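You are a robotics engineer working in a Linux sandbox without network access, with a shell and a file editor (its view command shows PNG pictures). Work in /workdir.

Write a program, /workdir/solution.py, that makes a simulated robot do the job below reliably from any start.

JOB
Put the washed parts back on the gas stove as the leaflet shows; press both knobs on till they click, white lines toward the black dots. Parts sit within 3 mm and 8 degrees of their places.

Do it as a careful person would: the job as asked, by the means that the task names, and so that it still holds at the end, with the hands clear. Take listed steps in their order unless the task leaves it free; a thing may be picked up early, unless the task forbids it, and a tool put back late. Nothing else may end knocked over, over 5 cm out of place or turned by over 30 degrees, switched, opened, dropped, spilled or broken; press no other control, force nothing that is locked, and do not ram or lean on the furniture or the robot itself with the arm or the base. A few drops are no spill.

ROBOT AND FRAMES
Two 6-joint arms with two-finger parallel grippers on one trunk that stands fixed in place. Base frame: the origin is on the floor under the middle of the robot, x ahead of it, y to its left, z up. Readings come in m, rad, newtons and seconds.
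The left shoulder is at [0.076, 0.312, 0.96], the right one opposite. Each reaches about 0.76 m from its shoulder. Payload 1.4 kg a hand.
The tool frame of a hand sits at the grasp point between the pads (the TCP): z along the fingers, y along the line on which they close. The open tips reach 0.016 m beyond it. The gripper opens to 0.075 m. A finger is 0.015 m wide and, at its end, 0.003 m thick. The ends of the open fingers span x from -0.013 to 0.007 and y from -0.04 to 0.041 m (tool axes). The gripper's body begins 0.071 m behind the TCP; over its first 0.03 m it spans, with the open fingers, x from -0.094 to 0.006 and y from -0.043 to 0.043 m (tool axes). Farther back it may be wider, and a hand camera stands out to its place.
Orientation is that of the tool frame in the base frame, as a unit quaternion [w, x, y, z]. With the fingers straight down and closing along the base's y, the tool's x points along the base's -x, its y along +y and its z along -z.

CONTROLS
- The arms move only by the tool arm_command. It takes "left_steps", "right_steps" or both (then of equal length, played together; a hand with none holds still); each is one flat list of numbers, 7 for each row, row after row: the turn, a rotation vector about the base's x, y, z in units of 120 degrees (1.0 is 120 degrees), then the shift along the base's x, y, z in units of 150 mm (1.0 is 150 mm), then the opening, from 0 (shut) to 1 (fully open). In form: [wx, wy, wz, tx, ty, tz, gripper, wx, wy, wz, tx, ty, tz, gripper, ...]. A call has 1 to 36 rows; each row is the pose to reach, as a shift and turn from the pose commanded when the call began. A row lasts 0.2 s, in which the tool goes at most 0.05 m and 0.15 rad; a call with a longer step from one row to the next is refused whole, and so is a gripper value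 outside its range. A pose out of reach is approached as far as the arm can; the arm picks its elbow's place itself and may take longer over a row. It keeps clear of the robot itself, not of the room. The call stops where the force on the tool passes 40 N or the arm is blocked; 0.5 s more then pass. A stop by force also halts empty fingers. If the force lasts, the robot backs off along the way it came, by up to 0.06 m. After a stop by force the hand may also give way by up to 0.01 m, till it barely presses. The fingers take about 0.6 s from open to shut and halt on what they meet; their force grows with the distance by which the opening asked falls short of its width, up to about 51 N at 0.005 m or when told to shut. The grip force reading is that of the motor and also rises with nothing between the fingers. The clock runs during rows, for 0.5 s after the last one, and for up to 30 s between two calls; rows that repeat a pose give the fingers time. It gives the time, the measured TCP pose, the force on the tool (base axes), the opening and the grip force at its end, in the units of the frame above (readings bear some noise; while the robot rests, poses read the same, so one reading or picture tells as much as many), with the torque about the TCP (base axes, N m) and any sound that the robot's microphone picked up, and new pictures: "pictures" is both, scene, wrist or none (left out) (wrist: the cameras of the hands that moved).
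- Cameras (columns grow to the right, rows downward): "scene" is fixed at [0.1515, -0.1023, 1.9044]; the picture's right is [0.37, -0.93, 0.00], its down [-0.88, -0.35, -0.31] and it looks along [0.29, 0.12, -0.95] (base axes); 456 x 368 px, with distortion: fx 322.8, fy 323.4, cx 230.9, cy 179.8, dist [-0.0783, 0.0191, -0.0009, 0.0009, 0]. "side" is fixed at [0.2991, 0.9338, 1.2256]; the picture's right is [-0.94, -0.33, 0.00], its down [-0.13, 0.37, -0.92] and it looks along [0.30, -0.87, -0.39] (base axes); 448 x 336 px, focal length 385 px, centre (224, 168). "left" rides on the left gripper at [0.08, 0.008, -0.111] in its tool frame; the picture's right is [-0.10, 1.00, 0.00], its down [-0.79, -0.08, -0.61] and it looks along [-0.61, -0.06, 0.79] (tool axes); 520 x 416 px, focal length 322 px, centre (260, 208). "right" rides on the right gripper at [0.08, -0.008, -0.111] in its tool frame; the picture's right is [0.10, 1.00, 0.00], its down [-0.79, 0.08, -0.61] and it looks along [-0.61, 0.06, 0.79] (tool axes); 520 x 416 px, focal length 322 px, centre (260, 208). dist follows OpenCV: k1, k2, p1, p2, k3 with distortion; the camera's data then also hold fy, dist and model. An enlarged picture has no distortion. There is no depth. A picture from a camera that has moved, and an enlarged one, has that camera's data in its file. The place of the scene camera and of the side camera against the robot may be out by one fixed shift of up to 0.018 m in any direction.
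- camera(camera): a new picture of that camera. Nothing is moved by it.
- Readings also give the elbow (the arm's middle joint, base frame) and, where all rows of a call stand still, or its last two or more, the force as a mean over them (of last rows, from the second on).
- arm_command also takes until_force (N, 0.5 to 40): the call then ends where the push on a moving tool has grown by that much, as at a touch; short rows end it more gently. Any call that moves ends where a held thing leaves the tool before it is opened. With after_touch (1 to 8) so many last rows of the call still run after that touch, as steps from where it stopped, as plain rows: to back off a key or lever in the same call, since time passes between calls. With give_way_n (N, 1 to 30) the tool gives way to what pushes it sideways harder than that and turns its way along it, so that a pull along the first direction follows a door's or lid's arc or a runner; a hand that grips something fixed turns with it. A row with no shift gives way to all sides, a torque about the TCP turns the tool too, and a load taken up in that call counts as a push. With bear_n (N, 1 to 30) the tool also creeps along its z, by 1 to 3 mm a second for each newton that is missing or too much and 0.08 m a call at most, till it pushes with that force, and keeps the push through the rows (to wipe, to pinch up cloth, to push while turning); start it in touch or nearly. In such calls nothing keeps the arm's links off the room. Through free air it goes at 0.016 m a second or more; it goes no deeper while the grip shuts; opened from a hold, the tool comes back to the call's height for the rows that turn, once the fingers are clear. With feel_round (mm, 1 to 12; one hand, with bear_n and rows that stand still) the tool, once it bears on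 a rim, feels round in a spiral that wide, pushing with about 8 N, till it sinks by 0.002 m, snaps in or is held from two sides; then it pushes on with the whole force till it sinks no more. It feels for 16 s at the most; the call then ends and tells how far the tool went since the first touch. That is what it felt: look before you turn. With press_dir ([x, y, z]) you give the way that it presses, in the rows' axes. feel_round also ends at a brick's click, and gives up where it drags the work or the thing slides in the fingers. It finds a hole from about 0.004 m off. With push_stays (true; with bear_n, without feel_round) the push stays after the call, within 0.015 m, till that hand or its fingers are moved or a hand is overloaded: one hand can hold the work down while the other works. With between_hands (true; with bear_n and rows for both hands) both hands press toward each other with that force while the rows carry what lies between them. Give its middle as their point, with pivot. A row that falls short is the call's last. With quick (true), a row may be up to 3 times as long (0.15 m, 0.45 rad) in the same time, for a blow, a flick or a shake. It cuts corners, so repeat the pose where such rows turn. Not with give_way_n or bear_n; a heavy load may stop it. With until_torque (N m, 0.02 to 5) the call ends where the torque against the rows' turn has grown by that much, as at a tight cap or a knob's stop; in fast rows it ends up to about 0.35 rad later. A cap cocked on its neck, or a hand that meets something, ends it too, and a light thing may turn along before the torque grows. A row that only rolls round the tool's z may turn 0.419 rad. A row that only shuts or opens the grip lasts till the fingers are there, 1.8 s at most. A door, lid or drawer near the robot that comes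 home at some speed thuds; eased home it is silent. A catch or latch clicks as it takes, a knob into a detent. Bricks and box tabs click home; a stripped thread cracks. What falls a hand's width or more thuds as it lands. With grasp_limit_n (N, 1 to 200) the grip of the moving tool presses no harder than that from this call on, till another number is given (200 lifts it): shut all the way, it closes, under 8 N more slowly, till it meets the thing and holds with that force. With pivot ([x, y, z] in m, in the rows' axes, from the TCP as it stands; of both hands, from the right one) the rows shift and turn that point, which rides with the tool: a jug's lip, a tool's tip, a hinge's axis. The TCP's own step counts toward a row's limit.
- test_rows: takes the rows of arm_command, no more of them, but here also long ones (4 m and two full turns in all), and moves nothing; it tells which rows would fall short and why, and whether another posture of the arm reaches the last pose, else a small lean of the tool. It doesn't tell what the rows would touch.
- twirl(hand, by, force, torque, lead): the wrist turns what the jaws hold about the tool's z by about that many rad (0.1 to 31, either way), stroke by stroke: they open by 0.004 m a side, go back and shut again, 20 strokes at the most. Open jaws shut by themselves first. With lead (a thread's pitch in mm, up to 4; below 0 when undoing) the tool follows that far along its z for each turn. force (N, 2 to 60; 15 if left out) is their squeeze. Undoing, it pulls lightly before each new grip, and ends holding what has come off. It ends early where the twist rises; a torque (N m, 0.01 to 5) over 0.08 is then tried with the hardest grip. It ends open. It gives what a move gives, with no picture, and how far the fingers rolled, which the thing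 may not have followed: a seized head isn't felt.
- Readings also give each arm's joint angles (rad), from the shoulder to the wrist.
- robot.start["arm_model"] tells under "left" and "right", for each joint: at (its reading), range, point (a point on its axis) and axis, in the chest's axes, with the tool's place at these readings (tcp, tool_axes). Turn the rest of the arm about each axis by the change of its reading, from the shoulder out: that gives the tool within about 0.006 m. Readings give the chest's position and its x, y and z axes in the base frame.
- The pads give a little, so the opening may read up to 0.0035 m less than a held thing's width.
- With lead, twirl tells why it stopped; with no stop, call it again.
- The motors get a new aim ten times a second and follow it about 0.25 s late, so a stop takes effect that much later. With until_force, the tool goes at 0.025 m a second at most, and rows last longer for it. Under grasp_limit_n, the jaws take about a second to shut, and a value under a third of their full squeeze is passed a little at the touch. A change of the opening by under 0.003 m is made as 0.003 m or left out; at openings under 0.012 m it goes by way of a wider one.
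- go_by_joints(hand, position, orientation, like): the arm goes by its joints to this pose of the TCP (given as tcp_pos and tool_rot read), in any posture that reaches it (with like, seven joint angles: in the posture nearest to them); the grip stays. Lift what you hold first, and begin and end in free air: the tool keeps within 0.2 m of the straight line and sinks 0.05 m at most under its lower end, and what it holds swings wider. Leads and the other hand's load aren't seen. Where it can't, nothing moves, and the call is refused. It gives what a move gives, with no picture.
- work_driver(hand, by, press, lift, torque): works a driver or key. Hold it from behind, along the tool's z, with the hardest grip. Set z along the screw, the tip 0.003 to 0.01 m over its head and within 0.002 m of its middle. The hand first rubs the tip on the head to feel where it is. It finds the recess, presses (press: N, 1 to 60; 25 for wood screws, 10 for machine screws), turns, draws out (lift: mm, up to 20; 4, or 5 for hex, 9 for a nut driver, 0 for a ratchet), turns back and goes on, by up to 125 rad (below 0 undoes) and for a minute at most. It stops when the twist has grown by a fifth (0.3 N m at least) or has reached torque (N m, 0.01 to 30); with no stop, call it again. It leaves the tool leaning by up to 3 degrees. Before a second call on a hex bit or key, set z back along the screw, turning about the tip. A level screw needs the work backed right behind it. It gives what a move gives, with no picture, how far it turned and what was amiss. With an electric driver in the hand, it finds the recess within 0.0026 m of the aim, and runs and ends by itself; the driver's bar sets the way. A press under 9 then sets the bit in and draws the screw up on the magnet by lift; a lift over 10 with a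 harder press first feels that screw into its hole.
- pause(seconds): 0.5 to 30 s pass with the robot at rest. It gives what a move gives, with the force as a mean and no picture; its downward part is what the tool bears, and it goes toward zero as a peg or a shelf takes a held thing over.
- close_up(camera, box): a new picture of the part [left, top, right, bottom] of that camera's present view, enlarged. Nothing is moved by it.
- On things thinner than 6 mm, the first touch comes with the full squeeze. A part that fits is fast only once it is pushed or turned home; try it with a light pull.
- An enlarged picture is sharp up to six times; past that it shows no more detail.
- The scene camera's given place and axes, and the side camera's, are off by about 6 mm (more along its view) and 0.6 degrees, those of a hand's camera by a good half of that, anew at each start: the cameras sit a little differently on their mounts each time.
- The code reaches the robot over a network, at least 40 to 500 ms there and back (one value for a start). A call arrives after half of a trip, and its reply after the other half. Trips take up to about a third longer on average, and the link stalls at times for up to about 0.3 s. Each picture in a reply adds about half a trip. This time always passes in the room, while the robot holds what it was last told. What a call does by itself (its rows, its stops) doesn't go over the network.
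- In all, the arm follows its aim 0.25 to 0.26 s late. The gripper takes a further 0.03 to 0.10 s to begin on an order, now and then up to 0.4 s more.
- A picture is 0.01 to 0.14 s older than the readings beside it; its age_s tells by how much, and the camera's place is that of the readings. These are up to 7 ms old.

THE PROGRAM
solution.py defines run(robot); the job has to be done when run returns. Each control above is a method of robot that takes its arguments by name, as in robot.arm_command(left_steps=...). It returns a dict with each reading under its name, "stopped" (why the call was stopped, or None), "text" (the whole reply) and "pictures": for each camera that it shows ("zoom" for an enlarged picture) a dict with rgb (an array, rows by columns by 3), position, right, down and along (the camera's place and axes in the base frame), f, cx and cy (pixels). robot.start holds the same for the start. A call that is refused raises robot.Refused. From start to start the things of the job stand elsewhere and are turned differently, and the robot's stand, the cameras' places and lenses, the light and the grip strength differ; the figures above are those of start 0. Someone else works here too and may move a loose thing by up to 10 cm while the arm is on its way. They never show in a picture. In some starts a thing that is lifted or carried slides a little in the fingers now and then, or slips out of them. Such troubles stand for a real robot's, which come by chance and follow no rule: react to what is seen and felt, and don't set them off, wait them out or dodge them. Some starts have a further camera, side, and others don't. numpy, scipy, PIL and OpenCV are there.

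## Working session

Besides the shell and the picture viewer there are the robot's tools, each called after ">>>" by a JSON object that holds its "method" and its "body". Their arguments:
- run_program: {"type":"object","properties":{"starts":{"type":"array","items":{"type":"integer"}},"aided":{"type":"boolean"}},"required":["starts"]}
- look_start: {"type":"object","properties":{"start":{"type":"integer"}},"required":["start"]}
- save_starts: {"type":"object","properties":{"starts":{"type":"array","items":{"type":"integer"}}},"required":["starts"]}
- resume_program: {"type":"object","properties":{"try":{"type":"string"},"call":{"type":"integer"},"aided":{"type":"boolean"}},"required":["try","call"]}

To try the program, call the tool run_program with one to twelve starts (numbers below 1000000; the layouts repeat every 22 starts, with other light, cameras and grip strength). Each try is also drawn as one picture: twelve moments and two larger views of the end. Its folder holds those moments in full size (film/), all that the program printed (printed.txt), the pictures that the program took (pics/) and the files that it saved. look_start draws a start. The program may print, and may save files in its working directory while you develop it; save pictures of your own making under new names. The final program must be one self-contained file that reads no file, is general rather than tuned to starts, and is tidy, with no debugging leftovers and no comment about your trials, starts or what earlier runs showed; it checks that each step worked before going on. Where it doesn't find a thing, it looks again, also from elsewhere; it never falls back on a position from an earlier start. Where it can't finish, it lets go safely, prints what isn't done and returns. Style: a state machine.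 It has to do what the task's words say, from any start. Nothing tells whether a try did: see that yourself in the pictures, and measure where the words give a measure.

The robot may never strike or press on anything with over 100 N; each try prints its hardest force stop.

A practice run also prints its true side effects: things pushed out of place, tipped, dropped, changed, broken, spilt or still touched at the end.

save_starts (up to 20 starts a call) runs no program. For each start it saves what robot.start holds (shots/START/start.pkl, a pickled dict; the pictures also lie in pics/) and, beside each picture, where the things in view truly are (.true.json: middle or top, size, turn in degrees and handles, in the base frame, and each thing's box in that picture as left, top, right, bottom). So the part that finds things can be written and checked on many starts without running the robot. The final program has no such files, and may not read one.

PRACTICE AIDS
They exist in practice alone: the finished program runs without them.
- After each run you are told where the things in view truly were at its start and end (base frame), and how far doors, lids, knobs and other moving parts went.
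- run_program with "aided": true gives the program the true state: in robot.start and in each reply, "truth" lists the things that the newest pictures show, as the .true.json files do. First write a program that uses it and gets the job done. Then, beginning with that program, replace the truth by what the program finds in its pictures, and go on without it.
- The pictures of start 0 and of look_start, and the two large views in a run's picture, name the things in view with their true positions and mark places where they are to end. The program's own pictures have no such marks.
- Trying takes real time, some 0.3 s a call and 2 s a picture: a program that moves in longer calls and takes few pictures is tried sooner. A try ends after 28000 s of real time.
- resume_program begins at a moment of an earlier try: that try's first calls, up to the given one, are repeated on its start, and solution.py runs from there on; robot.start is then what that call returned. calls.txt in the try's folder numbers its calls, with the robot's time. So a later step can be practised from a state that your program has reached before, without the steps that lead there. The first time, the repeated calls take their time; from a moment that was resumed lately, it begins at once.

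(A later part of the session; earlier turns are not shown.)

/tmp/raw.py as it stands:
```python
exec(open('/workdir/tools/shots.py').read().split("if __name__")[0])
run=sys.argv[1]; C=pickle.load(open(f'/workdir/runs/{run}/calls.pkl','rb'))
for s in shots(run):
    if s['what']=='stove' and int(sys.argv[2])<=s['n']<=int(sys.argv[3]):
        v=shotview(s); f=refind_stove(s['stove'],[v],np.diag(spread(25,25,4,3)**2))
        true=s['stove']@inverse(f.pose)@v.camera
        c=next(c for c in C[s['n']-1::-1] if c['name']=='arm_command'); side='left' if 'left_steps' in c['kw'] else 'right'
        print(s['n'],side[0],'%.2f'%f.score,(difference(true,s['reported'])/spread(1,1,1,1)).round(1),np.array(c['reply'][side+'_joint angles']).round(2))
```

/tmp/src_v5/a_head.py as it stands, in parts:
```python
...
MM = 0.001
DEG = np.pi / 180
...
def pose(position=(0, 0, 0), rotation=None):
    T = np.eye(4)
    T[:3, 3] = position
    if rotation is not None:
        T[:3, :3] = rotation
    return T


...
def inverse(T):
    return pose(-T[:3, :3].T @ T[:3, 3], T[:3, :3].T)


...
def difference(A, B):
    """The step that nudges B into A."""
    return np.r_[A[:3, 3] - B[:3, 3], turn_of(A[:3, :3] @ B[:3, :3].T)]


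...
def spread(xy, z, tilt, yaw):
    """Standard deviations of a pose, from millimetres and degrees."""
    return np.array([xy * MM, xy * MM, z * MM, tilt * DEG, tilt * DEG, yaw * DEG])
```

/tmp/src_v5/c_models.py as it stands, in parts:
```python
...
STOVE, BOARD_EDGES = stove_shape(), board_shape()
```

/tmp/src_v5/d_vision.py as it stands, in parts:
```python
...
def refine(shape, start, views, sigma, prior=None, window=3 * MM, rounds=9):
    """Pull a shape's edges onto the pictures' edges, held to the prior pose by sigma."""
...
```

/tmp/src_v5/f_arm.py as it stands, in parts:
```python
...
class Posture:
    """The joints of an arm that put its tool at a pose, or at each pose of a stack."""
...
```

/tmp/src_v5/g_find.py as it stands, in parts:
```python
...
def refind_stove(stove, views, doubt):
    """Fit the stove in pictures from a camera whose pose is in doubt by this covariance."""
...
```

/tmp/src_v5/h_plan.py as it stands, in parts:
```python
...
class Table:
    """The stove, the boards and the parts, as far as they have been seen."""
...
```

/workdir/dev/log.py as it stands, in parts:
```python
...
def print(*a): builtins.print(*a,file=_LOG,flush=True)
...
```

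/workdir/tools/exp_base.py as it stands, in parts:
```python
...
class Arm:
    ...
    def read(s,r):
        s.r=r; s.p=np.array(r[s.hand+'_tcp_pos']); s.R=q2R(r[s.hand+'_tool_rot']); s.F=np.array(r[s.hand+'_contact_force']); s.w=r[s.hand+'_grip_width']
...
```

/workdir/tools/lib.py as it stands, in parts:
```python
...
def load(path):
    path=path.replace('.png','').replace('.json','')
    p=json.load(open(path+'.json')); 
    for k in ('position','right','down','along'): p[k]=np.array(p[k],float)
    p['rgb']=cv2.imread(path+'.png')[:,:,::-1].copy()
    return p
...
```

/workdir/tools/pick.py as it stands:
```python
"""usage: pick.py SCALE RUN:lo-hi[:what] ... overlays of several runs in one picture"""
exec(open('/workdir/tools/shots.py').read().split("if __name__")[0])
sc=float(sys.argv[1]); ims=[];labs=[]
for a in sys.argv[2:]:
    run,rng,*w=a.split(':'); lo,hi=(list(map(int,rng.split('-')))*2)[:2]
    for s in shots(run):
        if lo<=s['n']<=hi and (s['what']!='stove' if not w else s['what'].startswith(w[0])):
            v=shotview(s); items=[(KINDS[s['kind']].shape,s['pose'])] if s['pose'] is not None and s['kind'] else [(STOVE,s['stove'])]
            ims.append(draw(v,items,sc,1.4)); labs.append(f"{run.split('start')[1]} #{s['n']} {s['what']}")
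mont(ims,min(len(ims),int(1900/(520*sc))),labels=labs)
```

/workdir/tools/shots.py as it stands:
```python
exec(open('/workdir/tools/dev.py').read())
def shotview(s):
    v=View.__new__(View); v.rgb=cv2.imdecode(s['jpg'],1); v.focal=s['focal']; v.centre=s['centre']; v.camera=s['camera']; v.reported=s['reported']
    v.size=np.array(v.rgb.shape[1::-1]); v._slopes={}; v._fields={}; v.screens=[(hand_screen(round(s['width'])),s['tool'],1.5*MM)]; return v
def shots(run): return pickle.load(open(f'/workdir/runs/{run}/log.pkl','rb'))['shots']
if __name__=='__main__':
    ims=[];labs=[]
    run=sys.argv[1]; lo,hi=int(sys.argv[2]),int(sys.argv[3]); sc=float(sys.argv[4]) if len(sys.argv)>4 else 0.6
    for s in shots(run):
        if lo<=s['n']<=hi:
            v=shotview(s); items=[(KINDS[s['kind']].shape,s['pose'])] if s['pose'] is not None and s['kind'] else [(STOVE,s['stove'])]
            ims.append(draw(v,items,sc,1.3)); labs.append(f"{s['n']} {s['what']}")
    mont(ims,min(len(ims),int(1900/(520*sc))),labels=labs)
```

>>> {"method": "run_program", "body": {"starts": [27,26,32,22,5,24,25,28,35,36,37,38]}}

```text
start 27: the program ran to its end; ended at 633 s after 401 calls; force stops 0; side effects: none; picture: runs/017_start27/film.png
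truly, at the start (base frame, m): large burner body middle [0.481, 0.254, 0.771], turned -60.0 degrees; large burner crown middle [0.399, -0.337, 0.756], turned 152.0 degrees; large burner cap middle [0.463, 0.153, 0.759], turned 83.0 degrees; pan support middle [0.71, 0.257, 0.775], turned -24.0 degrees; small burner body middle [0.544, -0.391, 0.771], turned -5.0 degrees; small burner crown middle [0.38, 0.273, 0.748], turned 34.0 degrees; small burner cap middle [0.397, -0.545, 0.75], turned 115.0 degrees; pan support middle [0.739, -0.471, 0.775], turned -176.0 degrees; gas knob middle [0.533, 0.167, 0.764], turned -17.0 degrees; gas knob middle [0.696, -0.334, 0.76], turned -7.0 degrees; stove parts board middle [0.568, -0.439, 0.75], turned -95.0 degrees; burner parts board middle [0.57, 0.231, 0.75], turned -87.0 degrees
truly, at the end (base frame, m): large burner body middle [0.612, -0.008, 0.808], turned -90.0 degrees; large burner crown middle [0.62, -0.009, 0.827], turned -101.0 degrees; large burner cap middle [0.62, -0.008, 0.836], turned 105.0 degrees; pan support middle [0.622, -0.009, 0.832], turned 0.0 degrees; small burner body middle [0.612, -0.192, 0.808], turned -89.0 degrees; small burner crown middle [0.62, -0.191, 0.827], turned 39.0 degrees; small burner cap middle [0.62, -0.191, 0.836], turned -121.0 degrees; pan support middle [0.622, -0.192, 0.832], turned 180.0 degrees; gas knob middle [0.499, -0.008, 0.824], turned -91.0 degrees; gas knob middle [0.499, -0.192, 0.824], turned -89.0 degrees
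seated XXXXXXXXXX tries 1111111113 ret0

start 26: the program ran to its end; ended at 663 s after 416 calls; force stops 0; side effects: none; picture: runs/017_start26/film.png
truly, at the start (base frame, m): large burner body middle [0.52, 0.355, 0.759], turned -98.0 degrees; large burner crown middle [0.41, -0.326, 0.756], turned -93.0 degrees; large burner cap middle [0.458, 0.189, 0.759], turned 112.0 degrees; pan support middle [0.714, 0.266, 0.775], turned -46.0 degrees; small burner body middle [0.552, -0.388, 0.771], turned 0.0 degrees; small burner crown middle [0.415, 0.376, 0.748], turned 0.0 degrees; small burner cap middle [0.654, -0.357, 0.759], turned -141.0 degrees; pan support middle [0.675, -0.499, 0.775], turned -176.0 degrees; gas knob middle [0.534, 0.165, 0.764], turned -19.0 degrees; gas knob middle [0.443, -0.407, 0.764], turned 116.0 degrees; stove parts board middle [0.58, -0.435, 0.75], turned -90.0 degrees
truly, at the end (base frame, m): large burner body middle [0.613, -0.008, 0.808], turned -90.0 degrees; large burner crown middle [0.622, -0.008, 0.827], turned -136.0 degrees; large burner cap middle [0.622, -0.009, 0.836], turned 87.0 degrees; pan support middle [0.621, -0.007, 0.832], turned 0.0 degrees; small burner body middle [0.613, -0.192, 0.808], turned -90.0 degrees; small burner crown middle [0.621, -0.192, 0.827], turned -166.0 degrees; small burner cap middle [0.622, -0.191, 0.836], turned -131.0 degrees; pan support middle [0.621, -0.192, 0.832], turned -180.0 degrees; gas knob middle [0.499, -0.008, 0.824], turned -90.0 degrees; gas knob middle [0.499, -0.192, 0.824], turned -90.0 degrees
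seated XXXXXXXXXX tries 1112111111 ret9 ret9

start 32: the program ran to its end; ended at 587 s after 364 calls; force stops 0; side effects: none; picture: runs/017_start32/film.png
truly, at the start (base frame, m): large burner body middle [0.552, 0.282, 0.771], turned 0.0 degrees; large burner crown middle [0.43, -0.381, 0.76], turned 179.0 degrees; large burner cap middle [0.46, 0.214, 0.759], turned 123.0 degrees; pan support middle [0.74, 0.249, 0.775], turned 152.0 degrees; small burner body middle [0.552, -0.388, 0.771], turned 0.0 degrees; small burner crown middle [0.404, 0.103, 0.748], turned 93.0 degrees; small burner cap middle [0.634, -0.35, 0.759], turned 4.0 degrees; pan support middle [0.675, -0.51, 0.775], turned -88.0 degrees; gas knob middle [0.54, 0.173, 0.764], turned -20.0 degrees; gas knob middle [0.424, -0.551, 0.759], turned -50.0 degrees; stove parts board middle [0.58, -0.435, 0.75], turned -90.0 degrees
truly, at the end (base frame, m): large burner body middle [0.612, -0.008, 0.808], turned -90.0 degrees; large burner crown middle [0.62, -0.008, 0.827], turned 167.0 degrees; large burner cap middle [0.619, -0.008, 0.836], turned 97.0 degrees; pan support middle [0.622, -0.008, 0.832], turned 180.0 degrees; small burner body middle [0.612, -0.192, 0.808], turned -91.0 degrees; small burner crown middle [0.62, -0.192, 0.827], turned 23.0 degrees; small burner cap middle [0.621, -0.193, 0.836], turned 14.0 degrees; pan support middle [0.621, -0.191, 0.832], turned -90.0 degrees; gas knob middle [0.499, -0.008, 0.824], turned -91.0 degrees; gas knob middle [0.499, -0.192, 0.824], turned -89.0 degrees
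seated XXXXXXXXXX tries 1111111111

start 22: the program ran to its end; ended at 639 s after 199 calls; force stops 0; side effects: none; picture: runs/017_start22/film.png
truly, at the start (base frame, m): large burner body middle [0.519, 0.428, 0.759], turned -44.0 degrees; large burner crown middle [0.43, -0.464, 0.76], turned 14.0 degrees; large burner cap middle [0.453, 0.25, 0.759], turned -91.0 degrees; pan support middle [0.727, 0.363, 0.775], turned 138.0 degrees; small burner body middle [0.552, -0.339, 0.771], turned 0.0 degrees; small burner crown middle [0.408, 0.148, 0.748], turned 69.0 degrees; small burner cap middle [0.543, -0.462, 0.759], turned -91.0 degrees; pan support middle [0.721, -0.421, 0.775], turned -72.0 degrees; gas knob middle [0.559, 0.298, 0.764], turned 149.0 degrees; gas knob middle [0.538, -0.529, 0.752], turned 161.0 degrees; stove parts board middle [0.58, -0.385, 0.75], turned -90.0 degrees; burner parts board middle [0.569, 0.298, 0.75], turned -91.0 degrees
truly, at the end (base frame, m): large burner body middle [0.519, 0.428, 0.759], turned -44.0 degrees; large burner crown middle [0.43, -0.464, 0.76], turned 14.0 degrees; large burner cap middle [0.451, 0.251, 0.759], turned -91.0 degrees; pan support middle [0.718, 0.35, 0.775], turned 147.0 degrees; small burner body middle [0.552, -0.339, 0.771], turned 0.0 degrees; small burner crown middle [0.408, 0.148, 0.748], turned 69.0 degrees; small burner cap middle [0.543, -0.462, 0.759], turned -91.0 degrees; pan support middle [0.721, -0.421, 0.775], turned -72.0 degrees; gas knob middle [0.557, 0.298, 0.764], turned 149.0 degrees; gas knob middle [0.538, -0.529, 0.752], turned 161.0 degrees
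seated .......... tries d000000000 sur0 sur0 sur0 sur0 sur0 sur0 sur0 sur0 sur0 sur0 sur0

start 5: the program ran to its end; ended at 589 s after 376 calls; force stops 0; side effects: none; picture: runs/017_start5/film.png
truly, at the start (base frame, m): large burner body middle [0.481, 0.254, 0.771], turned -60.0 degrees; large burner crown middle [0.399, -0.337, 0.756], turned 152.0 degrees; large burner cap middle [0.463, 0.153, 0.759], turned 83.0 degrees; pan support middle [0.71, 0.257, 0.775], turned -24.0 degrees; small burner body middle [0.544, -0.391, 0.771], turned -5.0 degrees; small burner crown middle [0.38, 0.273, 0.748], turned 34.0 degrees; small burner cap middle [0.397, -0.545, 0.75], turned 115.0 degrees; pan support middle [0.739, -0.471, 0.775], turned -176.0 degrees; gas knob middle [0.533, 0.167, 0.764], turned -17.0 degrees; gas knob middle [0.696, -0.334, 0.76], turned -7.0 degrees; gas stove middle [0.6, -0.1, 0.784], turned -90.0 degrees; stove parts board middle [0.568, -0.439, 0.75], turned -95.0 degrees; burner parts board middle [0.57, 0.231, 0.75], turned -87.0 degrees
truly, at the end (base frame, m): large burner body middle [0.612, -0.008, 0.808], turned -90.0 degrees; large burner crown middle [0.62, -0.007, 0.827], turned 117.0 degrees; large burner cap middle [0.621, -0.007, 0.836], turned 99.0 degrees; pan support middle [0.621, -0.008, 0.832], turned 0.0 degrees; small burner body middle [0.612, -0.192, 0.808], turned -90.0 degrees; small burner crown middle [0.621, -0.191, 0.827], turned -25.0 degrees; small burner cap middle [0.622, -0.191, 0.836], turned -126.0 degrees; pan support middle [0.621, -0.192, 0.832], turned -179.0 degrees; gas knob middle [0.499, -0.008, 0.824], turned -91.0 degrees; gas knob middle [0.499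, -0.192, 0.824], turned -89.0 degrees
truly, parts that move: brown carton back bottom flap turns from 90 (shut) to 0 (open) degrees: 0 at the start, 0 to 0 on the way, 0 at the end; brown carton left bottom flap turns from 90 (shut) to 0 (open) degrees: 0 at the start, 0 to 0 on the way, 0 at the end; brown carton front bottom flap turns from 90 (shut) to 0 (open) degrees: 0 at the start, 0 to 0 on the way, 0 at the end; brown carton right bottom flap turns from 90 (shut) to 0 (open) degrees: -0 at the start, -0 to -0 on the way, -0 at the end
seated XXXXXXXXXX tries 1111111112 ret8

start 24: the program ran to its end; ended at 703 s after 438 calls; force stops 0; side effects: none; picture: runs/017_start24/film.png
truly, at the start (base frame, m): large burner body middle [0.547, 0.239, 0.771], turned 0.0 degrees; large burner crown middle [0.4, -0.489, 0.756], turned -179.0 degrees; large burner cap middle [0.461, 0.143, 0.759], turned -90.0 degrees; pan support middle [0.715, 0.258, 0.775], turned -60.0 degrees; small burner body middle [0.552, -0.439, 0.771], turned 0.0 degrees; small burner crown middle [0.414, 0.296, 0.757], turned 30.0 degrees; small burner cap middle [0.407, -0.566, 0.755], turned -66.0 degrees; pan support middle [0.726, -0.513, 0.775], turned 119.0 degrees; gas knob middle [0.536, 0.131, 0.764], turned -20.0 degrees; gas knob middle [0.512, -0.601, 0.759], turned -20.0 degrees; stove parts board middle [0.58, -0.485, 0.75], turned -90.0 degrees; burner parts board middle [0.576, 0.193, 0.75], turned -90.0 degrees
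truly, at the end (base frame, m): large burner body middle [0.612, -0.059, 0.808], turned -89.0 degrees; large burner crown middle [0.621, -0.058, 0.827], turned 173.0 degrees; large burner cap middle [0.621, -0.058, 0.836], turned -147.0 degrees; pan support middle [0.621, -0.057, 0.832], turned -90.0 degrees; small burner body middle [0.612, -0.242, 0.808], turned -90.0 degrees; small burner crown middle [0.62, -0.243, 0.827], turned 178.0 degrees; small burner cap middle [0.619, -0.243, 0.836], turned 74.0 degrees; pan support middle [0.622, -0.242, 0.832], turned 90.0 degrees; gas knob middle [0.499, -0.058, 0.824], turned -90.0 degrees; gas knob middle [0.499, -0.242, 0.824], turned -90.0 degrees
truly, parts that move: brown carton back bottom flap turns from 90 (shut) to 0 (open) degrees: 0 at the start, 0 to 0 on the way, 0 at the end
seated XXXXXXXXXX tries 1112112112 ret0 rec6 let6 sur6 ret9

start 25: the program ran to its end; ended at 589 s after 390 calls; force stops 0; side effects: none; picture: runs/017_start25/film.png
truly, at the start (base frame, m): large burner body middle [0.548, 0.284, 0.771], turned -1.0 degrees; large burner crown middle [0.429, -0.482, 0.76], turned -138.0 degrees; large burner cap middle [0.454, 0.159, 0.759], turned -90.0 degrees; pan support middle [0.701, 0.26, 0.775], turned 109.0 degrees; small burner body middle [0.552, -0.389, 0.771], turned 0.0 degrees; small burner crown middle [0.413, 0.305, 0.76], turned -19.0 degrees; small burner cap middle [0.419, -0.256, 0.747], turned 167.0 degrees; pan support middle [0.663, -0.435, 0.781], turned -90.0 degrees; gas knob middle [0.535, 0.176, 0.764], turned -21.0 degrees; gas knob middle [0.486, -0.356, 0.764], turned -123.0 degrees; gas stove middle [0.6, -0.1, 0.784],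 turned -90.0 degrees; burner parts board middle [0.576, 0.237, 0.75], turned -91.0 degrees
truly, at the end (base frame, m): large burner body middle [0.613, -0.007, 0.808], turned -90.0 degrees; large burner crown middle [0.622, -0.007, 0.827], turned -70.0 degrees; large burner cap middle [0.623, -0.006, 0.836], turned -91.0 degrees; pan support middle [0.622, -0.008, 0.832], turned 90.0 degrees; small burner body middle [0.612, -0.192, 0.808], turned -89.0 degrees; small burner crown middle [0.62, -0.192, 0.827], turned -100.0 degrees; small burner cap middle [0.621, -0.191, 0.836], turned -165.0 degrees; pan support middle [0.622, -0.193, 0.832], turned -90.0 degrees; gas knob middle [0.499, -0.008, 0.824], turned -91.0 degrees; gas knob middle [0.499, -0.192, 0.824], turned -89.0 degrees
seated XXXXXXXXXX tries 1112111111 ret9

start 28: the program ran to its end; ended at 658 s after 453 calls; force stops 0; side effects: none; picture: runs/017_start28/film.png
truly, at the start (base frame, m): large burner body middle [0.568, 0.481, 0.759], turned 166.0 degrees; large burner crown middle [0.526, -0.417, 0.76], turned -109.0 degrees; large burner cap middle [0.465, 0.285, 0.759], turned -90.0 degrees; pan support middle [0.693, 0.314, 0.775], turned 175.0 degrees; small burner body middle [0.533, -0.287, 0.771], turned 0.0 degrees; small burner crown middle [0.444, 0.392, 0.76], turned -123.0 degrees; small burner cap middle [0.432, -0.353, 0.759], turned 143.0 degrees; pan support middle [0.704, -0.377, 0.775], turned 101.0 degrees; gas knob middle [0.54, 0.273, 0.764], turned -20.0 degrees; gas knob middle [0.426, -0.455, 0.758], turned -171.0 degrees; stove parts board middle [0.561, -0.333, 0.75], turned -90.0 degrees; burner parts board middle [0.58, 0.335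, 0.75], turned -90.0 degrees
truly, at the end (base frame, m): large burner body middle [0.612, 0.092, 0.808], turned -90.0 degrees; large burner crown middle [0.62, 0.092, 0.827], turned -36.0 degrees; large burner cap middle [0.619, 0.092, 0.836], turned -179.0 degrees; pan support middle [0.622, 0.092, 0.832], turned 180.0 degrees; small burner body middle [0.613, -0.092, 0.808], turned -90.0 degrees; small burner crown middle [0.621, -0.092, 0.827], turned 154.0 degrees; small burner cap middle [0.621, -0.092, 0.836], turned 111.0 degrees; pan support middle [0.622, -0.092, 0.832], turned 90.0 degrees; gas knob middle [0.499, 0.092, 0.824], turned -91.0 degrees; gas knob middle [0.499, -0.092, 0.824], turned -90.0 degrees
seated XXXXXXXXXX tries 2112111111 ret9

start 35: the program ran to its end; ended at 817 s after 495 calls; force stops 0; side effects: none; picture: runs/017_start35/film.png
truly, at the start (base frame, m): large burner body middle [0.554, 0.456, 0.759], turned 110.0 degrees; large burner crown middle [0.4, -0.179, 0.748], turned 149.0 degrees; large burner cap middle [0.461, 0.278, 0.759], turned -91.0 degrees; pan support middle [0.722, 0.35, 0.775], turned -41.0 degrees; small burner body middle [0.562, -0.326, 0.771], turned 4.0 degrees; small burner crown middle [0.435, 0.439, 0.757], turned -116.0 degrees; small burner cap middle [0.49, -0.486, 0.747], turned -11.0 degrees; pan support middle [0.745, -0.38, 0.775], turned -41.0 degrees; gas knob middle [0.532, 0.291, 0.764], turned -56.0 degrees; gas knob middle [0.483, -0.406, 0.764], turned 15.0 degrees; gas stove middle [0.6, 0.0, 0.784], turned -90.0 degrees; stove parts board middle [0.58, -0.335, 0.75], turned -90.0 degrees; burner parts board middle [0.577, 0.325, 0.75], turned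 -91.0 degrees
truly, at the end (base frame, m): large burner body middle [0.612, 0.092, 0.808], turned -89.0 degrees; large burner crown middle [0.62, 0.093, 0.827], turned -161.0 degrees; large burner cap middle [0.62, 0.092, 0.836], turned -32.0 degrees; pan support middle [0.622, 0.093, 0.832], turned 0.0 degrees; small burner body middle [0.613, -0.092, 0.808], turned -90.0 degrees; small burner crown middle [0.622, -0.091, 0.827], turned 105.0 degrees; small burner cap middle [0.623, -0.091, 0.836], turned 109.0 degrees; pan support middle [0.621, -0.093, 0.832], turned 0.0 degrees; gas knob middle [0.499, 0.092, 0.824], turned -89.0 degrees; gas knob middle [0.499, -0.092, 0.824], turned -90.0 degrees
seated XXXXXXXXXX tries 3112111111 rec0 let0 sur0 ret1 ret8 ret9

start 36: the program ran to its end; ended at 948 s after 492 calls; force stops 0; side effects: none; picture: runs/017_start36/film.png
truly, at the start (base frame, m): large burner body middle [0.432, 0.433, 0.76], turned 148.0 degrees; large burner crown middle [0.559, -0.471, 0.76], turned 91.0 degrees; large burner cap middle [0.465, 0.235, 0.759], turned -90.0 degrees; pan support middle [0.663, 0.285, 0.781], turned -90.0 degrees; small burner body middle [0.552, -0.339, 0.771], turned 0.0 degrees; small burner crown middle [0.601, 0.426, 0.748], turned 66.0 degrees; small burner cap middle [0.402, -0.448, 0.75], turned -125.0 degrees; pan support middle [0.747, -0.429, 0.775], turned -22.0 degrees; gas knob middle [0.553, 0.255, 0.764], turned 22.0 degrees; gas knob middle [0.453, -0.524, 0.752], turned 78.0 degrees; stove parts board middle [0.58, -0.385, 0.75], turned -90.0 degrees; burner parts board middle [0.58, 0.285, 0.75], turned -90.0 degrees
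truly, at the end (base frame, m): large burner body middle [0.612, 0.041, 0.808], turned -89.0 degrees; large burner crown middle [0.62, 0.041, 0.827], turned 109.0 degrees; large burner cap middle [0.621, 0.041, 0.836], turned -41.0 degrees; pan support middle [0.622, 0.042, 0.832], turned -90.0 degrees; small burner body middle [0.612, -0.141, 0.808], turned -90.0 degrees; small burner crown middle [0.621, -0.142, 0.827], turned -25.0 degrees; small burner cap middle [0.621, -0.143, 0.836], turned -105.0 degrees; pan support middle [0.622, -0.142, 0.832], turned 0.0 degrees; gas knob middle [0.499, 0.042, 0.824], turned -89.0 degrees; gas knob middle [0.499, -0.142, 0.824], turned -90.0 degrees
seated XXXXXXXXXX tries 8112121111 sur0 sur0 sur0 sur0 sur0 sur0

start 37: the program ran to its end; ended at 732 s after 424 calls; force stops 0; side effects: none; picture: runs/017_start37/film.png
truly, at the start (base frame, m): large burner body middle [0.554, 0.372, 0.759], turned -167.0 degrees; large burner crown middle [0.409, -0.298, 0.748], turned 177.0 degrees; large burner cap middle [0.516, 0.151, 0.759], turned 130.0 degrees; pan support middle [0.726, 0.284, 0.775], turned 43.0 degrees; small burner body middle [0.552, -0.388, 0.771], turned 0.0 degrees; small burner crown middle [0.432, 0.35, 0.754], turned -102.0 degrees; small burner cap middle [0.507, -0.499, 0.759], turned 158.0 degrees; pan support middle [0.699, -0.532, 0.775], turned 129.0 degrees; gas knob middle [0.532, 0.238, 0.764], turned 90.0 degrees; gas knob middle [0.398, -0.494, 0.758], turned 36.0 degrees; stove parts board middle [0.58, -0.435, 0.75], turned -90.0 degrees; burner parts board middle [0.577, 0.233, 0.75], turned -88.0 degrees
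truly, at the end (base frame, m): large burner body middle [0.612, -0.008, 0.808], turned -90.0 degrees; large burner crown middle [0.62, -0.008, 0.827], turned -100.0 degrees; large burner cap middle [0.621, -0.008, 0.836], turned 158.0 degrees; pan support middle [0.622, -0.009, 0.832], turned 0.0 degrees; small burner body middle [0.613, -0.191, 0.808], turned -90.0 degrees; small burner crown middle [0.621, -0.192, 0.827], turned 175.0 degrees; small burner cap middle [0.621, -0.192, 0.836], turned -156.0 degrees; pan support middle [0.622, -0.192, 0.832], turned -180.0 degrees; gas knob middle [0.499, -0.008, 0.824], turned -89.0 degrees; gas knob middle [0.499, -0.192, 0.824], turned -91.0 degrees
truly, parts that move: brown carton back bottom flap turns from 90 (shut) to 0 (open) degrees: 0 at the start, 0 to 0 on the way, 0 at the end; brown carton right bottom flap turns from 90 (shut) to 0 (open) degrees: -0 at the start, -0 to -0 on the way, -0 at the end; brown carton left bottom flap turns from 90 (shut) to 0 (open) degrees: 0 at the start, 0 to 0 on the way, 0 at the end; brown carton front bottom flap turns from 90 (shut) to 0 (open) degrees: 0 at the start, 0 to 0 on the way, 0 at the end
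seated XXXXXXXXXX tries 2112211111 ret1

start 38: the program ran to its end; ended at 627 s after 384 calls; force stops 0; side effects: none; picture: runs/017_start38/film.png
truly, at the start (base frame, m): large burner body middle [0.551, 0.34, 0.771], turned 2.0 degrees; large burner crown middle [0.48, -0.3, 0.76], turned 177.0 degrees; large burner cap middle [0.468, 0.241, 0.759], turned -88.0 degrees; pan support middle [0.718, 0.371, 0.775], turned 147.0 degrees; small burner body middle [0.552, -0.339, 0.771], turned 0.0 degrees; small burner crown middle [0.418, 0.106, 0.748], turned -14.0 degrees; small burner cap middle [0.399, -0.116, 0.747], turned -72.0 degrees; pan support middle [0.711, -0.412, 0.775], turned -170.0 degrees; gas knob middle [0.541, 0.257, 0.764], turned -141.0 degrees; gas knob middle [0.447, -0.382, 0.764], turned 40.0 degrees; stove parts board middle [0.58, -0.385, 0.75], turned -90.0 degrees
truly, at the end (base frame, m): large burner body middle [0.613, 0.041, 0.808], turned -89.0 degrees; large burner crown middle [0.622, 0.041, 0.827], turned 167.0 degrees; large burner cap middle [0.623, 0.041, 0.836], turned -148.0 degrees; pan support middle [0.622, 0.041, 0.832], turned 180.0 degrees; small burner body middle [0.613, -0.142, 0.808], turned -89.0 degrees; small burner crown middle [0.622, -0.141, 0.827], turned -6.0 degrees; small burner cap middle [0.623, -0.141, 0.836], turned -5.0 degrees; pan support middle [0.622, -0.142, 0.832], turned 180.0 degrees; gas knob middle [0.499, 0.042, 0.824], turned -90.0 degrees; gas knob middle [0.499, -0.142, 0.824], turned -90.0 degrees
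seated XXXXXXXXXX tries 1111111111 ret4 ret4
```

```bash
cd /workdir; cat > tools/f.sh <<'E'
#!/bin/bash
# usage: f.sh RUN lo hi : the log between two call numbers
awk -v a=$2 -v b=$3 '{if(match($0,/#[0-9]+/)){n=substr($0,RSTART+1,RLENGTH-1)+0}} n>=a&&n<=b' /workdir/runs/$1/log.txt | grep -v "^      sink\|^  found" | cut -c1-140 | sed 's/  */ /g'
E
chmod +x tools/f.sh; tools/f.sh 017_start22 14 110; echo; tools/f.sh 017_start36 14 130
```

```text
 #14 stove in scene s0.55 m584
#14 calibrate
 #15 stove z2 s0.71 m600 [-23.0 -4.6 -34.8 -1.8 2.8 0.0]
 #16 stove z1 s0.72 m432 [1.4 0.9 2.0 0.2 -0.2 -0.1]
 #17 stove z3 s0.71 m515 [0.9 -1.8 0.5 0.1 -0.3 -0.3]
 #19 stove z8 s0.77 m690 [-41.6 26.7 -62.4 3.9 7.4 2.3]
 #20 stove z136 s0.68 m381 [14.0 -8.8 25.2 -1.7 -2.7 0.1]
 #21 stove z232 s0.74 m544 [12.2 0.5 18.9 -2.2 -4.3 -0.4]
 #22 stove z60 s0.76 m714 [-2.2 -10.0 6.6 -0.1 1.0 -0.1]
#22 choose
== large burner body of the left burner left t76
#22 look
 #24 look s0.19 m-37 [-11.8 45.4 27.7 13.6 -154.9 -2.1] tilt154
#24 survey
 #37 stove followed s0.55 m583 [0.0 0.0 0.0 0.0 -0.0 0.0]
#37 calibrate
#37 choose
== large burner body of the left burner left t93
#37 look
 #39 look s0.21 m-26 [-13.0 26.2 19.9 -155.7 9.4 66.8] tilt134
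#39 survey
 #52 stove followed s0.55 m583 [0.0 -0.0 0.0 0.0 -0.0 0.0]
 guessed large burner body of the left burner [109. 414. -38.]
#52 calibrate
#52 choose
== large burner body of the left burner left t142
#52 look
 #54 look s0.34 m12 [41.0 15.2 22.9 35.6 38.8 111.1] tilt44
#54 survey
 #67 stove followed s0.55 m584 [0.0 0.0 0.0 0.0 -0.0 -0.0]
 guessed large burner body of the left burner [109. 414. -38.]
#67 calibrate
#67 choose
== large burner body of the left burner left t193
#67 look
 #69 look s0.25 m-12 [3.6 -2.1 27.0 47.0 45.8 107.2] tilt55
#69 survey
 #82 stove followed s0.55 m584 [0.0 0.0 0.0 0.0 -0.0 0.0]
 guessed large burner body of the left burner [ 98. -371. -36.]
#82 calibrate
#82 choose
== large burner body of the left burner right t243
#82 look
 #84 look s0.45 m33 [-13.7 -10.2 46.2 -9.1 4.6 -127.3] tilt8
 #84 drop 44.6
#84 plan
#84 approach g0 lean65 w75.1 F[-0 -1 2] c4.7 tw0
 #86 approach s0.56 m47 [0.5 27.5 1.1 0.0 2.0 -0.0] tilt10
#86 take
 take [ 0. -0.1 -1.5 0. 0.2 -0.2] lag [-1.1 -1.3 -0.2] F [ 7. -0. -0.]
#94 choose
== large burner body of the left burner right t302
#94 look
 #96 look s0.42 m25 [6.7 35.7 31.8 15.0 -0.6 80.2] tilt10
#96 survey
 #109 stove followed s0.55 m586 [0.0 0.0 0.0 0.0 -0.0 0.0]
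 guessed large burner body of the left burner [-75. 399. -38.]
#109 calibrate
#109 choose
== large burner body of the left burner left t317
#109 look

 #14 stove z1 s0.73 m583 [-6.3 10.6 -15.3 1.6 1.0 -0.9]
 #15 stove z1 s0.73 m449 [-0.3 0.2 -0.8 0.2 0.1 -0.1]
 #16 stove z3 s0.73 m536 [1.7 -2.3 1.2 0.1 -0.2 -0.2]
 #18 stove z3 s0.74 m588 [-1.2 15.4 -18.9 0.9 0.3 3.6]
 #19 stove z2 s0.71 m420 [-3.0 -0.5 1.1 0.1 -0.0 0.1]
 #20 stove z5 s0.71 m503 [2.2 1.1 1.4 -0.2 -0.5 0.4]
#20 choose
== large burner body of the left burner left t70
#20 look
 #22 look s0.37 m-16 [-19.3 -51.9 34.6 25.7 42.0 58.4] tilt47
#22 survey
 #34 stove followed s0.66 m754 [0.0 -0.0 -0.0 -0.0 -0.0 -0.0]
 guessed large burner body of the left burner [-70. 385. -36.]
#34 calibrate
#34 choose
== large burner body of the left burner left t90
#34 look
 #36 look s0.25 m-9 [19.2 -49.6 16.9 -23.2 46.3 -51.5] tilt50
#36 survey
 #48 stove followed s0.66 m754 [0.0 -0.0 0.0 -0.0 -0.0 -0.0]
 guessed large burner body of the left burner [ 42. 333. -36.]
#48 calibrate
#48 choose
== large burner body of the left burner left t136
#48 look
 #50 look s0.29 m-6 [-13.8 -29.2 37.4 -17.7 23.8 -61.7] tilt28
#50 survey
 #62 stove followed s0.67 m754 [0.0 -0.0 -0.0 -0.0 -0.0 -0.0]
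 guessed large burner body of the left burner [ 42. 333. -36.]
#62 calibrate
#62 choose
== large burner body of the left burner left t185
#62 look
 #64 look s0.33 m-9 [9.5 12.4 42.6 8.6 -149.6 -1.9] tilt150
#64 survey
 #76 stove followed s0.67 m755 [0.0 -0.0 0.0 -0.0 -0.0 -0.0]
 guessed large burner body of the left burner [ 126. -380. -49.]
#76 calibrate
#76 choose
== large burner body of the left burner right t234
#76 look
 #78 look s0.29 m5 [6.4 24.2 -5.0 24.6 43.7 89.2] tilt45
#78 survey
 #90 stove followed s0.67 m756 [0.0 -0.0 -0.0 -0.0 -0.0 -0.0]
 guessed large burner body of the left burner [ 126. -380. -49.]
#90 calibrate
#90 choose
== large burner body of the left burner right t284
#90 look
 #92 look s0.59 m46 [-1.0 -4.9 0.9 -12.4 16.3 -114.9] tilt17
 #92 drop -7.6
#92 plan
#92 survey
 #104 stove followed s0.66 m754 [0.0 -0.0 0.0 -0.0 -0.0 -0.0]
 guessed large burner body of the left burner [-197. 489. -49.]
#104 calibrate
#104 choose
== large burner body of the left burner left t337
#104 look
 #106 look s0.58 m132 [6.2 -11.0 2.6 10.2 -54.5 -120.2] tilt45
 #106 drop -0.1
#106 plan
#106 approach g0 lean35 w75.0 F[2 1 2] c3.5 tw0
 #108 approach s0.58 m138 [3.4 -0.7 0.7 -0.4 -0.5 0.2] tilt46
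#108 take
 take [ 0.2 -0.9 -0.7 -0.3 -0.1 -0. ] lag [ 0.9 -0.2 0.8] F [ 4. 3. -2.]
 #115 in hand s0.56 m100 [0.9 -1.4 0.0 0.1 -0.3 -0.4] tilt46
#115 carry g0 lean35 w23.8 F[1 2 -3] 
#117 align g0 lean35 w23.8 F[-7 5 -1] rest
 #118 in hand s0.61 m118 [-0.0 0.4 -0.5 -0.0 -0.1 0.0] tilt0
 #118 stove z1 s0.84 m544 [-0.8 -0.4 -0.9 -0.1 0.2 -0.2]
 seen [ 1.1 1.2 14.1 0.3 -0.1 0.5] lag [-0.6 -0.8 -0. ] F [-7. 5. -1.]
#125 insert
 down [ 1.8 -0.5 0.4 -0.1 -0.1 0.2] lag [ 0.3 -1. 0.4] F [ 4. -4. 2.]
#126 release
#129 choose
== large burner body of the left burner left t415
#129 look
```

```bash
cd /workdir; rm -f view/m.png; python tools/pick.py 0.7 017_start22:24-54:look 016_start22:25-40:look 017_start36:22-106:look; grep "found\|guessed" runs/017_start36/log.txt | head -10;  python /tmp/raw.py 017_start22 19 22
```

```text
  found small burner crown of the right burner s0.72 m136 t0 [-19. 474. -70.]
  found pan support of the left burner s0.64 m616 t1 [ 43. 333. -57.]
  found gas knob of the left burner s0.58 m68 t10 [-67. 303. -54.]
  found large burner cap of the left burner s0.96 m126 t16 [-155.  284.  -48.]
  found small burner body of the right burner s0.70 m174 t3 [ -68. -281.  -40.]
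  found pan support of the right burner s0.69 m681 t5 [ 124. -380.  -65.]
  found small burner cap of the right burner s0.89 m86 t20 [-221. -398.  -60.]
  found large burner crown of the left burner s0.88 m228 t1 [ -62. -423.  -61.]
  found gas knob of the right burner s0.66 m59 t18 [-170. -474.  -65.]
  guessed large burner body of the left burner [-70. 385. -36.]
```

View /workdir/view/m.png

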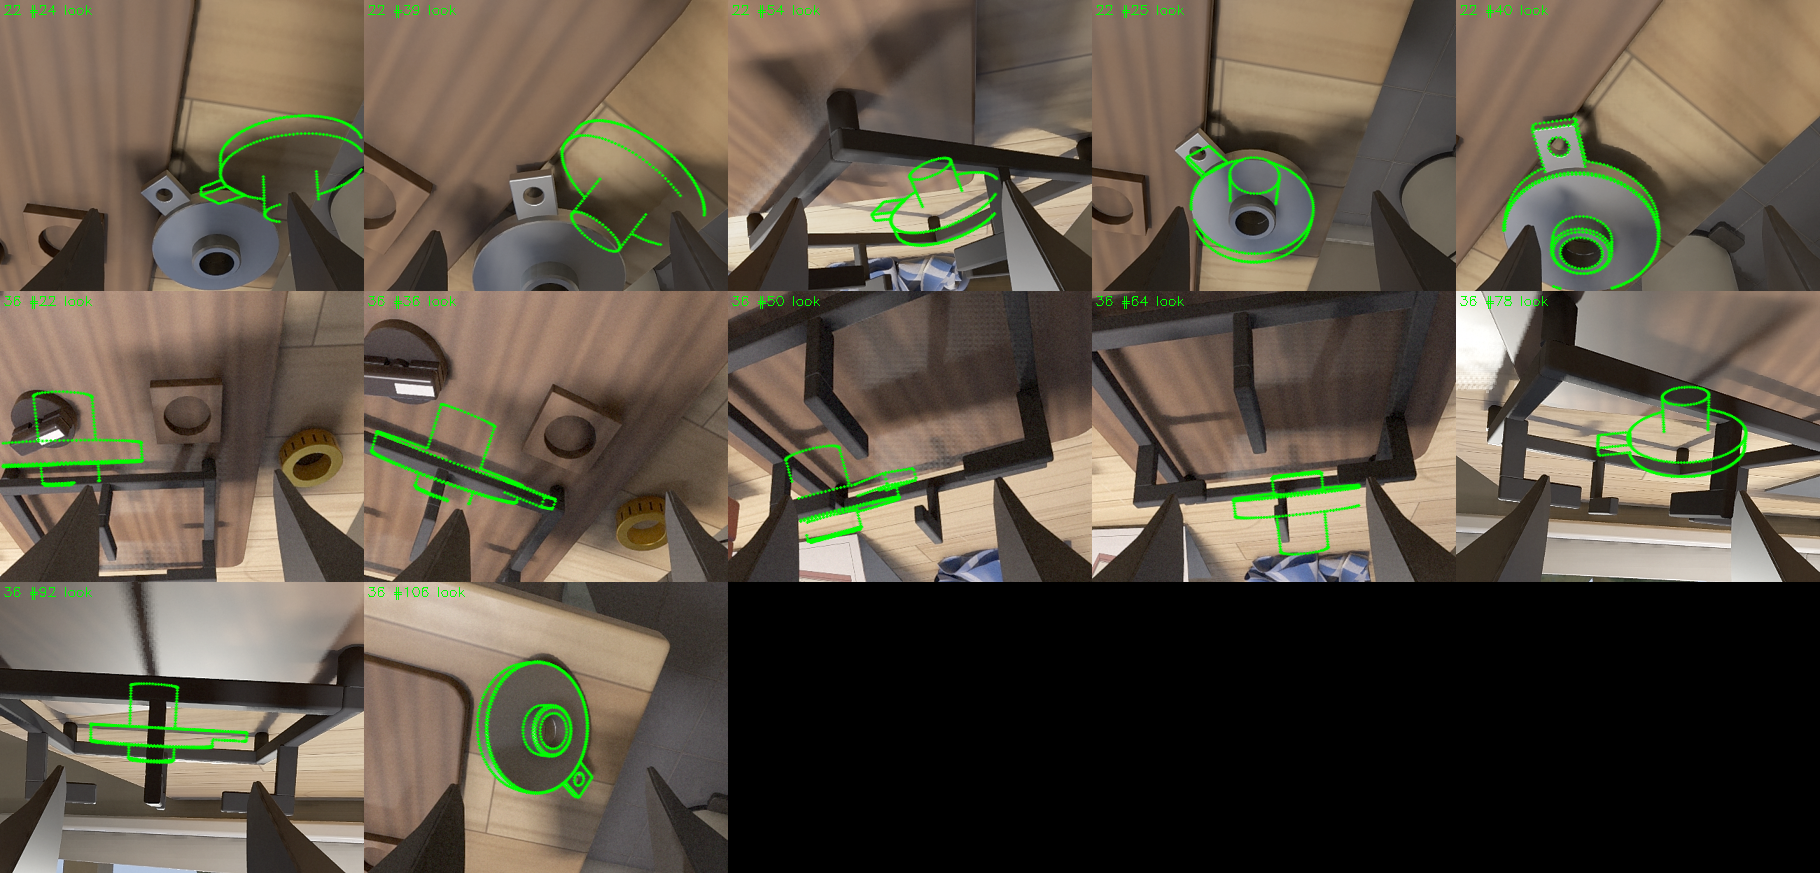

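```bash
cd /workdir; cat > /tmp/raw3.py <<'E'
exec(open('/workdir/tools/shots.py').read().split("if __name__")[0])
def sightings(run):
    C=pickle.load(open(f'/workdir/runs/{run}/calls.pkl','rb')); out=[]
    for s in shots(run):
        if s['what'].startswith('stove') and 'followed' not in s['what']:
            v=shotview(s); v.screens+=[(p.kind.shape,T,1.5*MM) for p,T in zip(Table(s['stove'],[]).parts,s['others']) if T is not None]
            f=refine(STOVE,s['stove'],[v],spread(20,20,4,4),window=3*MM,rounds=9)
            if f.score<.5: f=refind_stove(s['stove'],[v],np.diag(spread(25,25,4,3)**2))
            c=next(c for c in C[s['n']-1::-1] if c['name']=='arm_command'); side='left' if 'left_steps' in c['kw'] else 'right'; r=c['reply']
            w,x,y,z=r[side+'_tool_rot']; reading=pose(r[side+'_tcp_pos'],Rotation.from_quat([x,y,z,w]).as_matrix())
            if f.score>.5 and f.merit>100: out.append(dict(n=s['n'],side=side,reading=reading,true=s['stove']@inverse(f.pose)@s['tool'],q=np.array(r[side+'_joint angles']),merit=f.merit,width=s['width'],cov=f.covariance,stove=s['stove']))
    return out
if __name__=='__main__':
  for run in sys.argv[1:]:
    for o in sightings(run):
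        if o['side']=='left':
            P=Posture(np.array([.06,.3,.96]),o['reading']); e=difference(o['true'],o['reading'])
            print(o['n'],'m%d'%o['merit'],'shift out/across/up',(np.array([e[:3]@P.out,e[:3]@P.across,e[2]])/MM).round(1),'turn out/across/up',(np.array([e[3:]@P.out,e[3:]@P.across,e[5]])/DEG).round(1),'pitch%.0f'%(P.pitch/DEG),o['q'][[0,1,3,4,5,6]].round(2))
E
python /tmp/raw3.py 017_start22 016_start22
```

```text
19 m690 shift out/across/up [25.8  0.4 36.6] turn out/across/up [-0.1 -7.4 -2.3] pitch19 [0.47 0.95 0.57 1.3  1.59 0.04]
20 m380 shift out/across/up [15.5  0.7 18. ] turn out/across/up [-0.3 -4.4 -2.4] pitch13 [ 0.61  1.09  0.58  1.24  1.44 -0.36]
21 m544 shift out/across/up [13.8 -1.  18.7] turn out/across/up [-0.5 -3.1 -2.7] pitch19 [0.58 1.07 0.56 1.18 1.88 0.56]
22 m713 shift out/across/up [15.  -1.3 17.5] turn out/across/up [-0.1 -3.1 -2.6] pitch21 [0.57 0.65 1.07 1.06 1.66 0.24]
19 m692 shift out/across/up [26.2 -0.3 37.1] turn out/across/up [-0.1 -7.5 -2.4] pitch18 [0.47 0.95 0.57 1.3  1.59 0.04]
20 m366 shift out/across/up [15.6  0.2 17.8] turn out/across/up [-0.3 -4.4 -2.4] pitch13 [ 0.61  1.09  0.6   1.23  1.43 -0.36]
21 m526 shift out/across/up [15.9 -1.  19.7] turn out/across/up [-0.4 -3.1 -2.7] pitch20 [0.57 0.95 0.86 0.98 1.87 0.53]
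22 m706 shift out/across/up [17.9  0.9 21. ] turn out/across/up [-0.2 -3.8 -2.3] pitch20 [0.59 0.62 1.16 1.02 1.65 0.28]
23 m662 shift out/across/up [17.  -1.  21.7] turn out/across/up [ 0.  -4.4 -2.5] pitch22 [ 0.47  0.83  0.9   1.04  1.49 -0.15]
51 m321 shift out/across/up [14.2  0.8 26.7] turn out/across/up [ 0.8 -3.9 -2.6] pitch40 [ 0.42  0.97  1.03  0.45  1.55 -0.02]
60 m298 shift out/across/up [13.6  1.  26.8] turn out/across/up [ 1.  -3.9 -2.6] pitch42 [ 0.41  0.98  1.02  0.41  1.52 -0.02]
70 m419 shift out/across/up [14.6 -0.1 27.4] turn out/across/up [ 1.  -3.9 -2.6] pitch42 [ 0.4   0.84  1.26  0.31  1.52 -0.03]
167 m240 shift out/across/up [14.4  2.8 26.4] turn out/across/up [ 0.8 -3.6 -2.5] pitch40 [0.43 0.97 1.   0.47 1.65 0.11]
173 m219 shift out/across/up [14.  2. 26.] turn out/across/up [ 0.9 -3.5 -2.6] pitch41 [0.44 1.   1.01 0.42 1.66 0.12]
177 m221 shift out/across/up [13.8  1.  25.6] turn out/across/up [ 0.9 -3.5 -2.7] pitch41 [0.44 1.   1.01 0.42 1.66 0.12]
185 m243 shift out/across/up [14.4  2.2 26.7] turn out/across/up [ 0.9 -3.6 -2.5] pitch42 [0.45 0.83 1.24 0.36 1.66 0.12]
231 m211 shift out/across/up [12.4 -0.2 27. ] turn out/across/up [ 1.1 -2.5 -2.7] pitch50 [ 0.58  0.67  1.67 -0.06  2.09  0.38]
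255 m179 shift out/across/up [15.8 -1.  23.9] turn out/across/up [ 0.6 -3.6 -2.7] pitch30 [0.49 0.78 0.98 0.86 1.78 0.32]
301 m114 shift out/across/up [15.3  0.8 16.1] turn out/across/up [-1.2 -2.5 -1.9] pitch5 [0.64 0.94 1.   1.11 2.17 1.31]
307 m111 shift out/across/up [14.7  1.  15.6] turn out/across/up [-1.2 -2.5 -1.7] pitch5 [0.64 0.99 0.92 1.15 2.19 1.35]
313 m108 shift out/across/up [15.1  0.9 15.8] turn out/across/up [-1.3 -2.5 -1.8] pitch5 [0.64 1.   0.89 1.17 2.19 1.35]
325 m127 shift out/across/up [15.3  0.9 14.5] turn out/across/up [-1.2 -2.3 -1.5] pitch3 [0.7  0.96 0.92 1.21 2.21 1.4 ]
```

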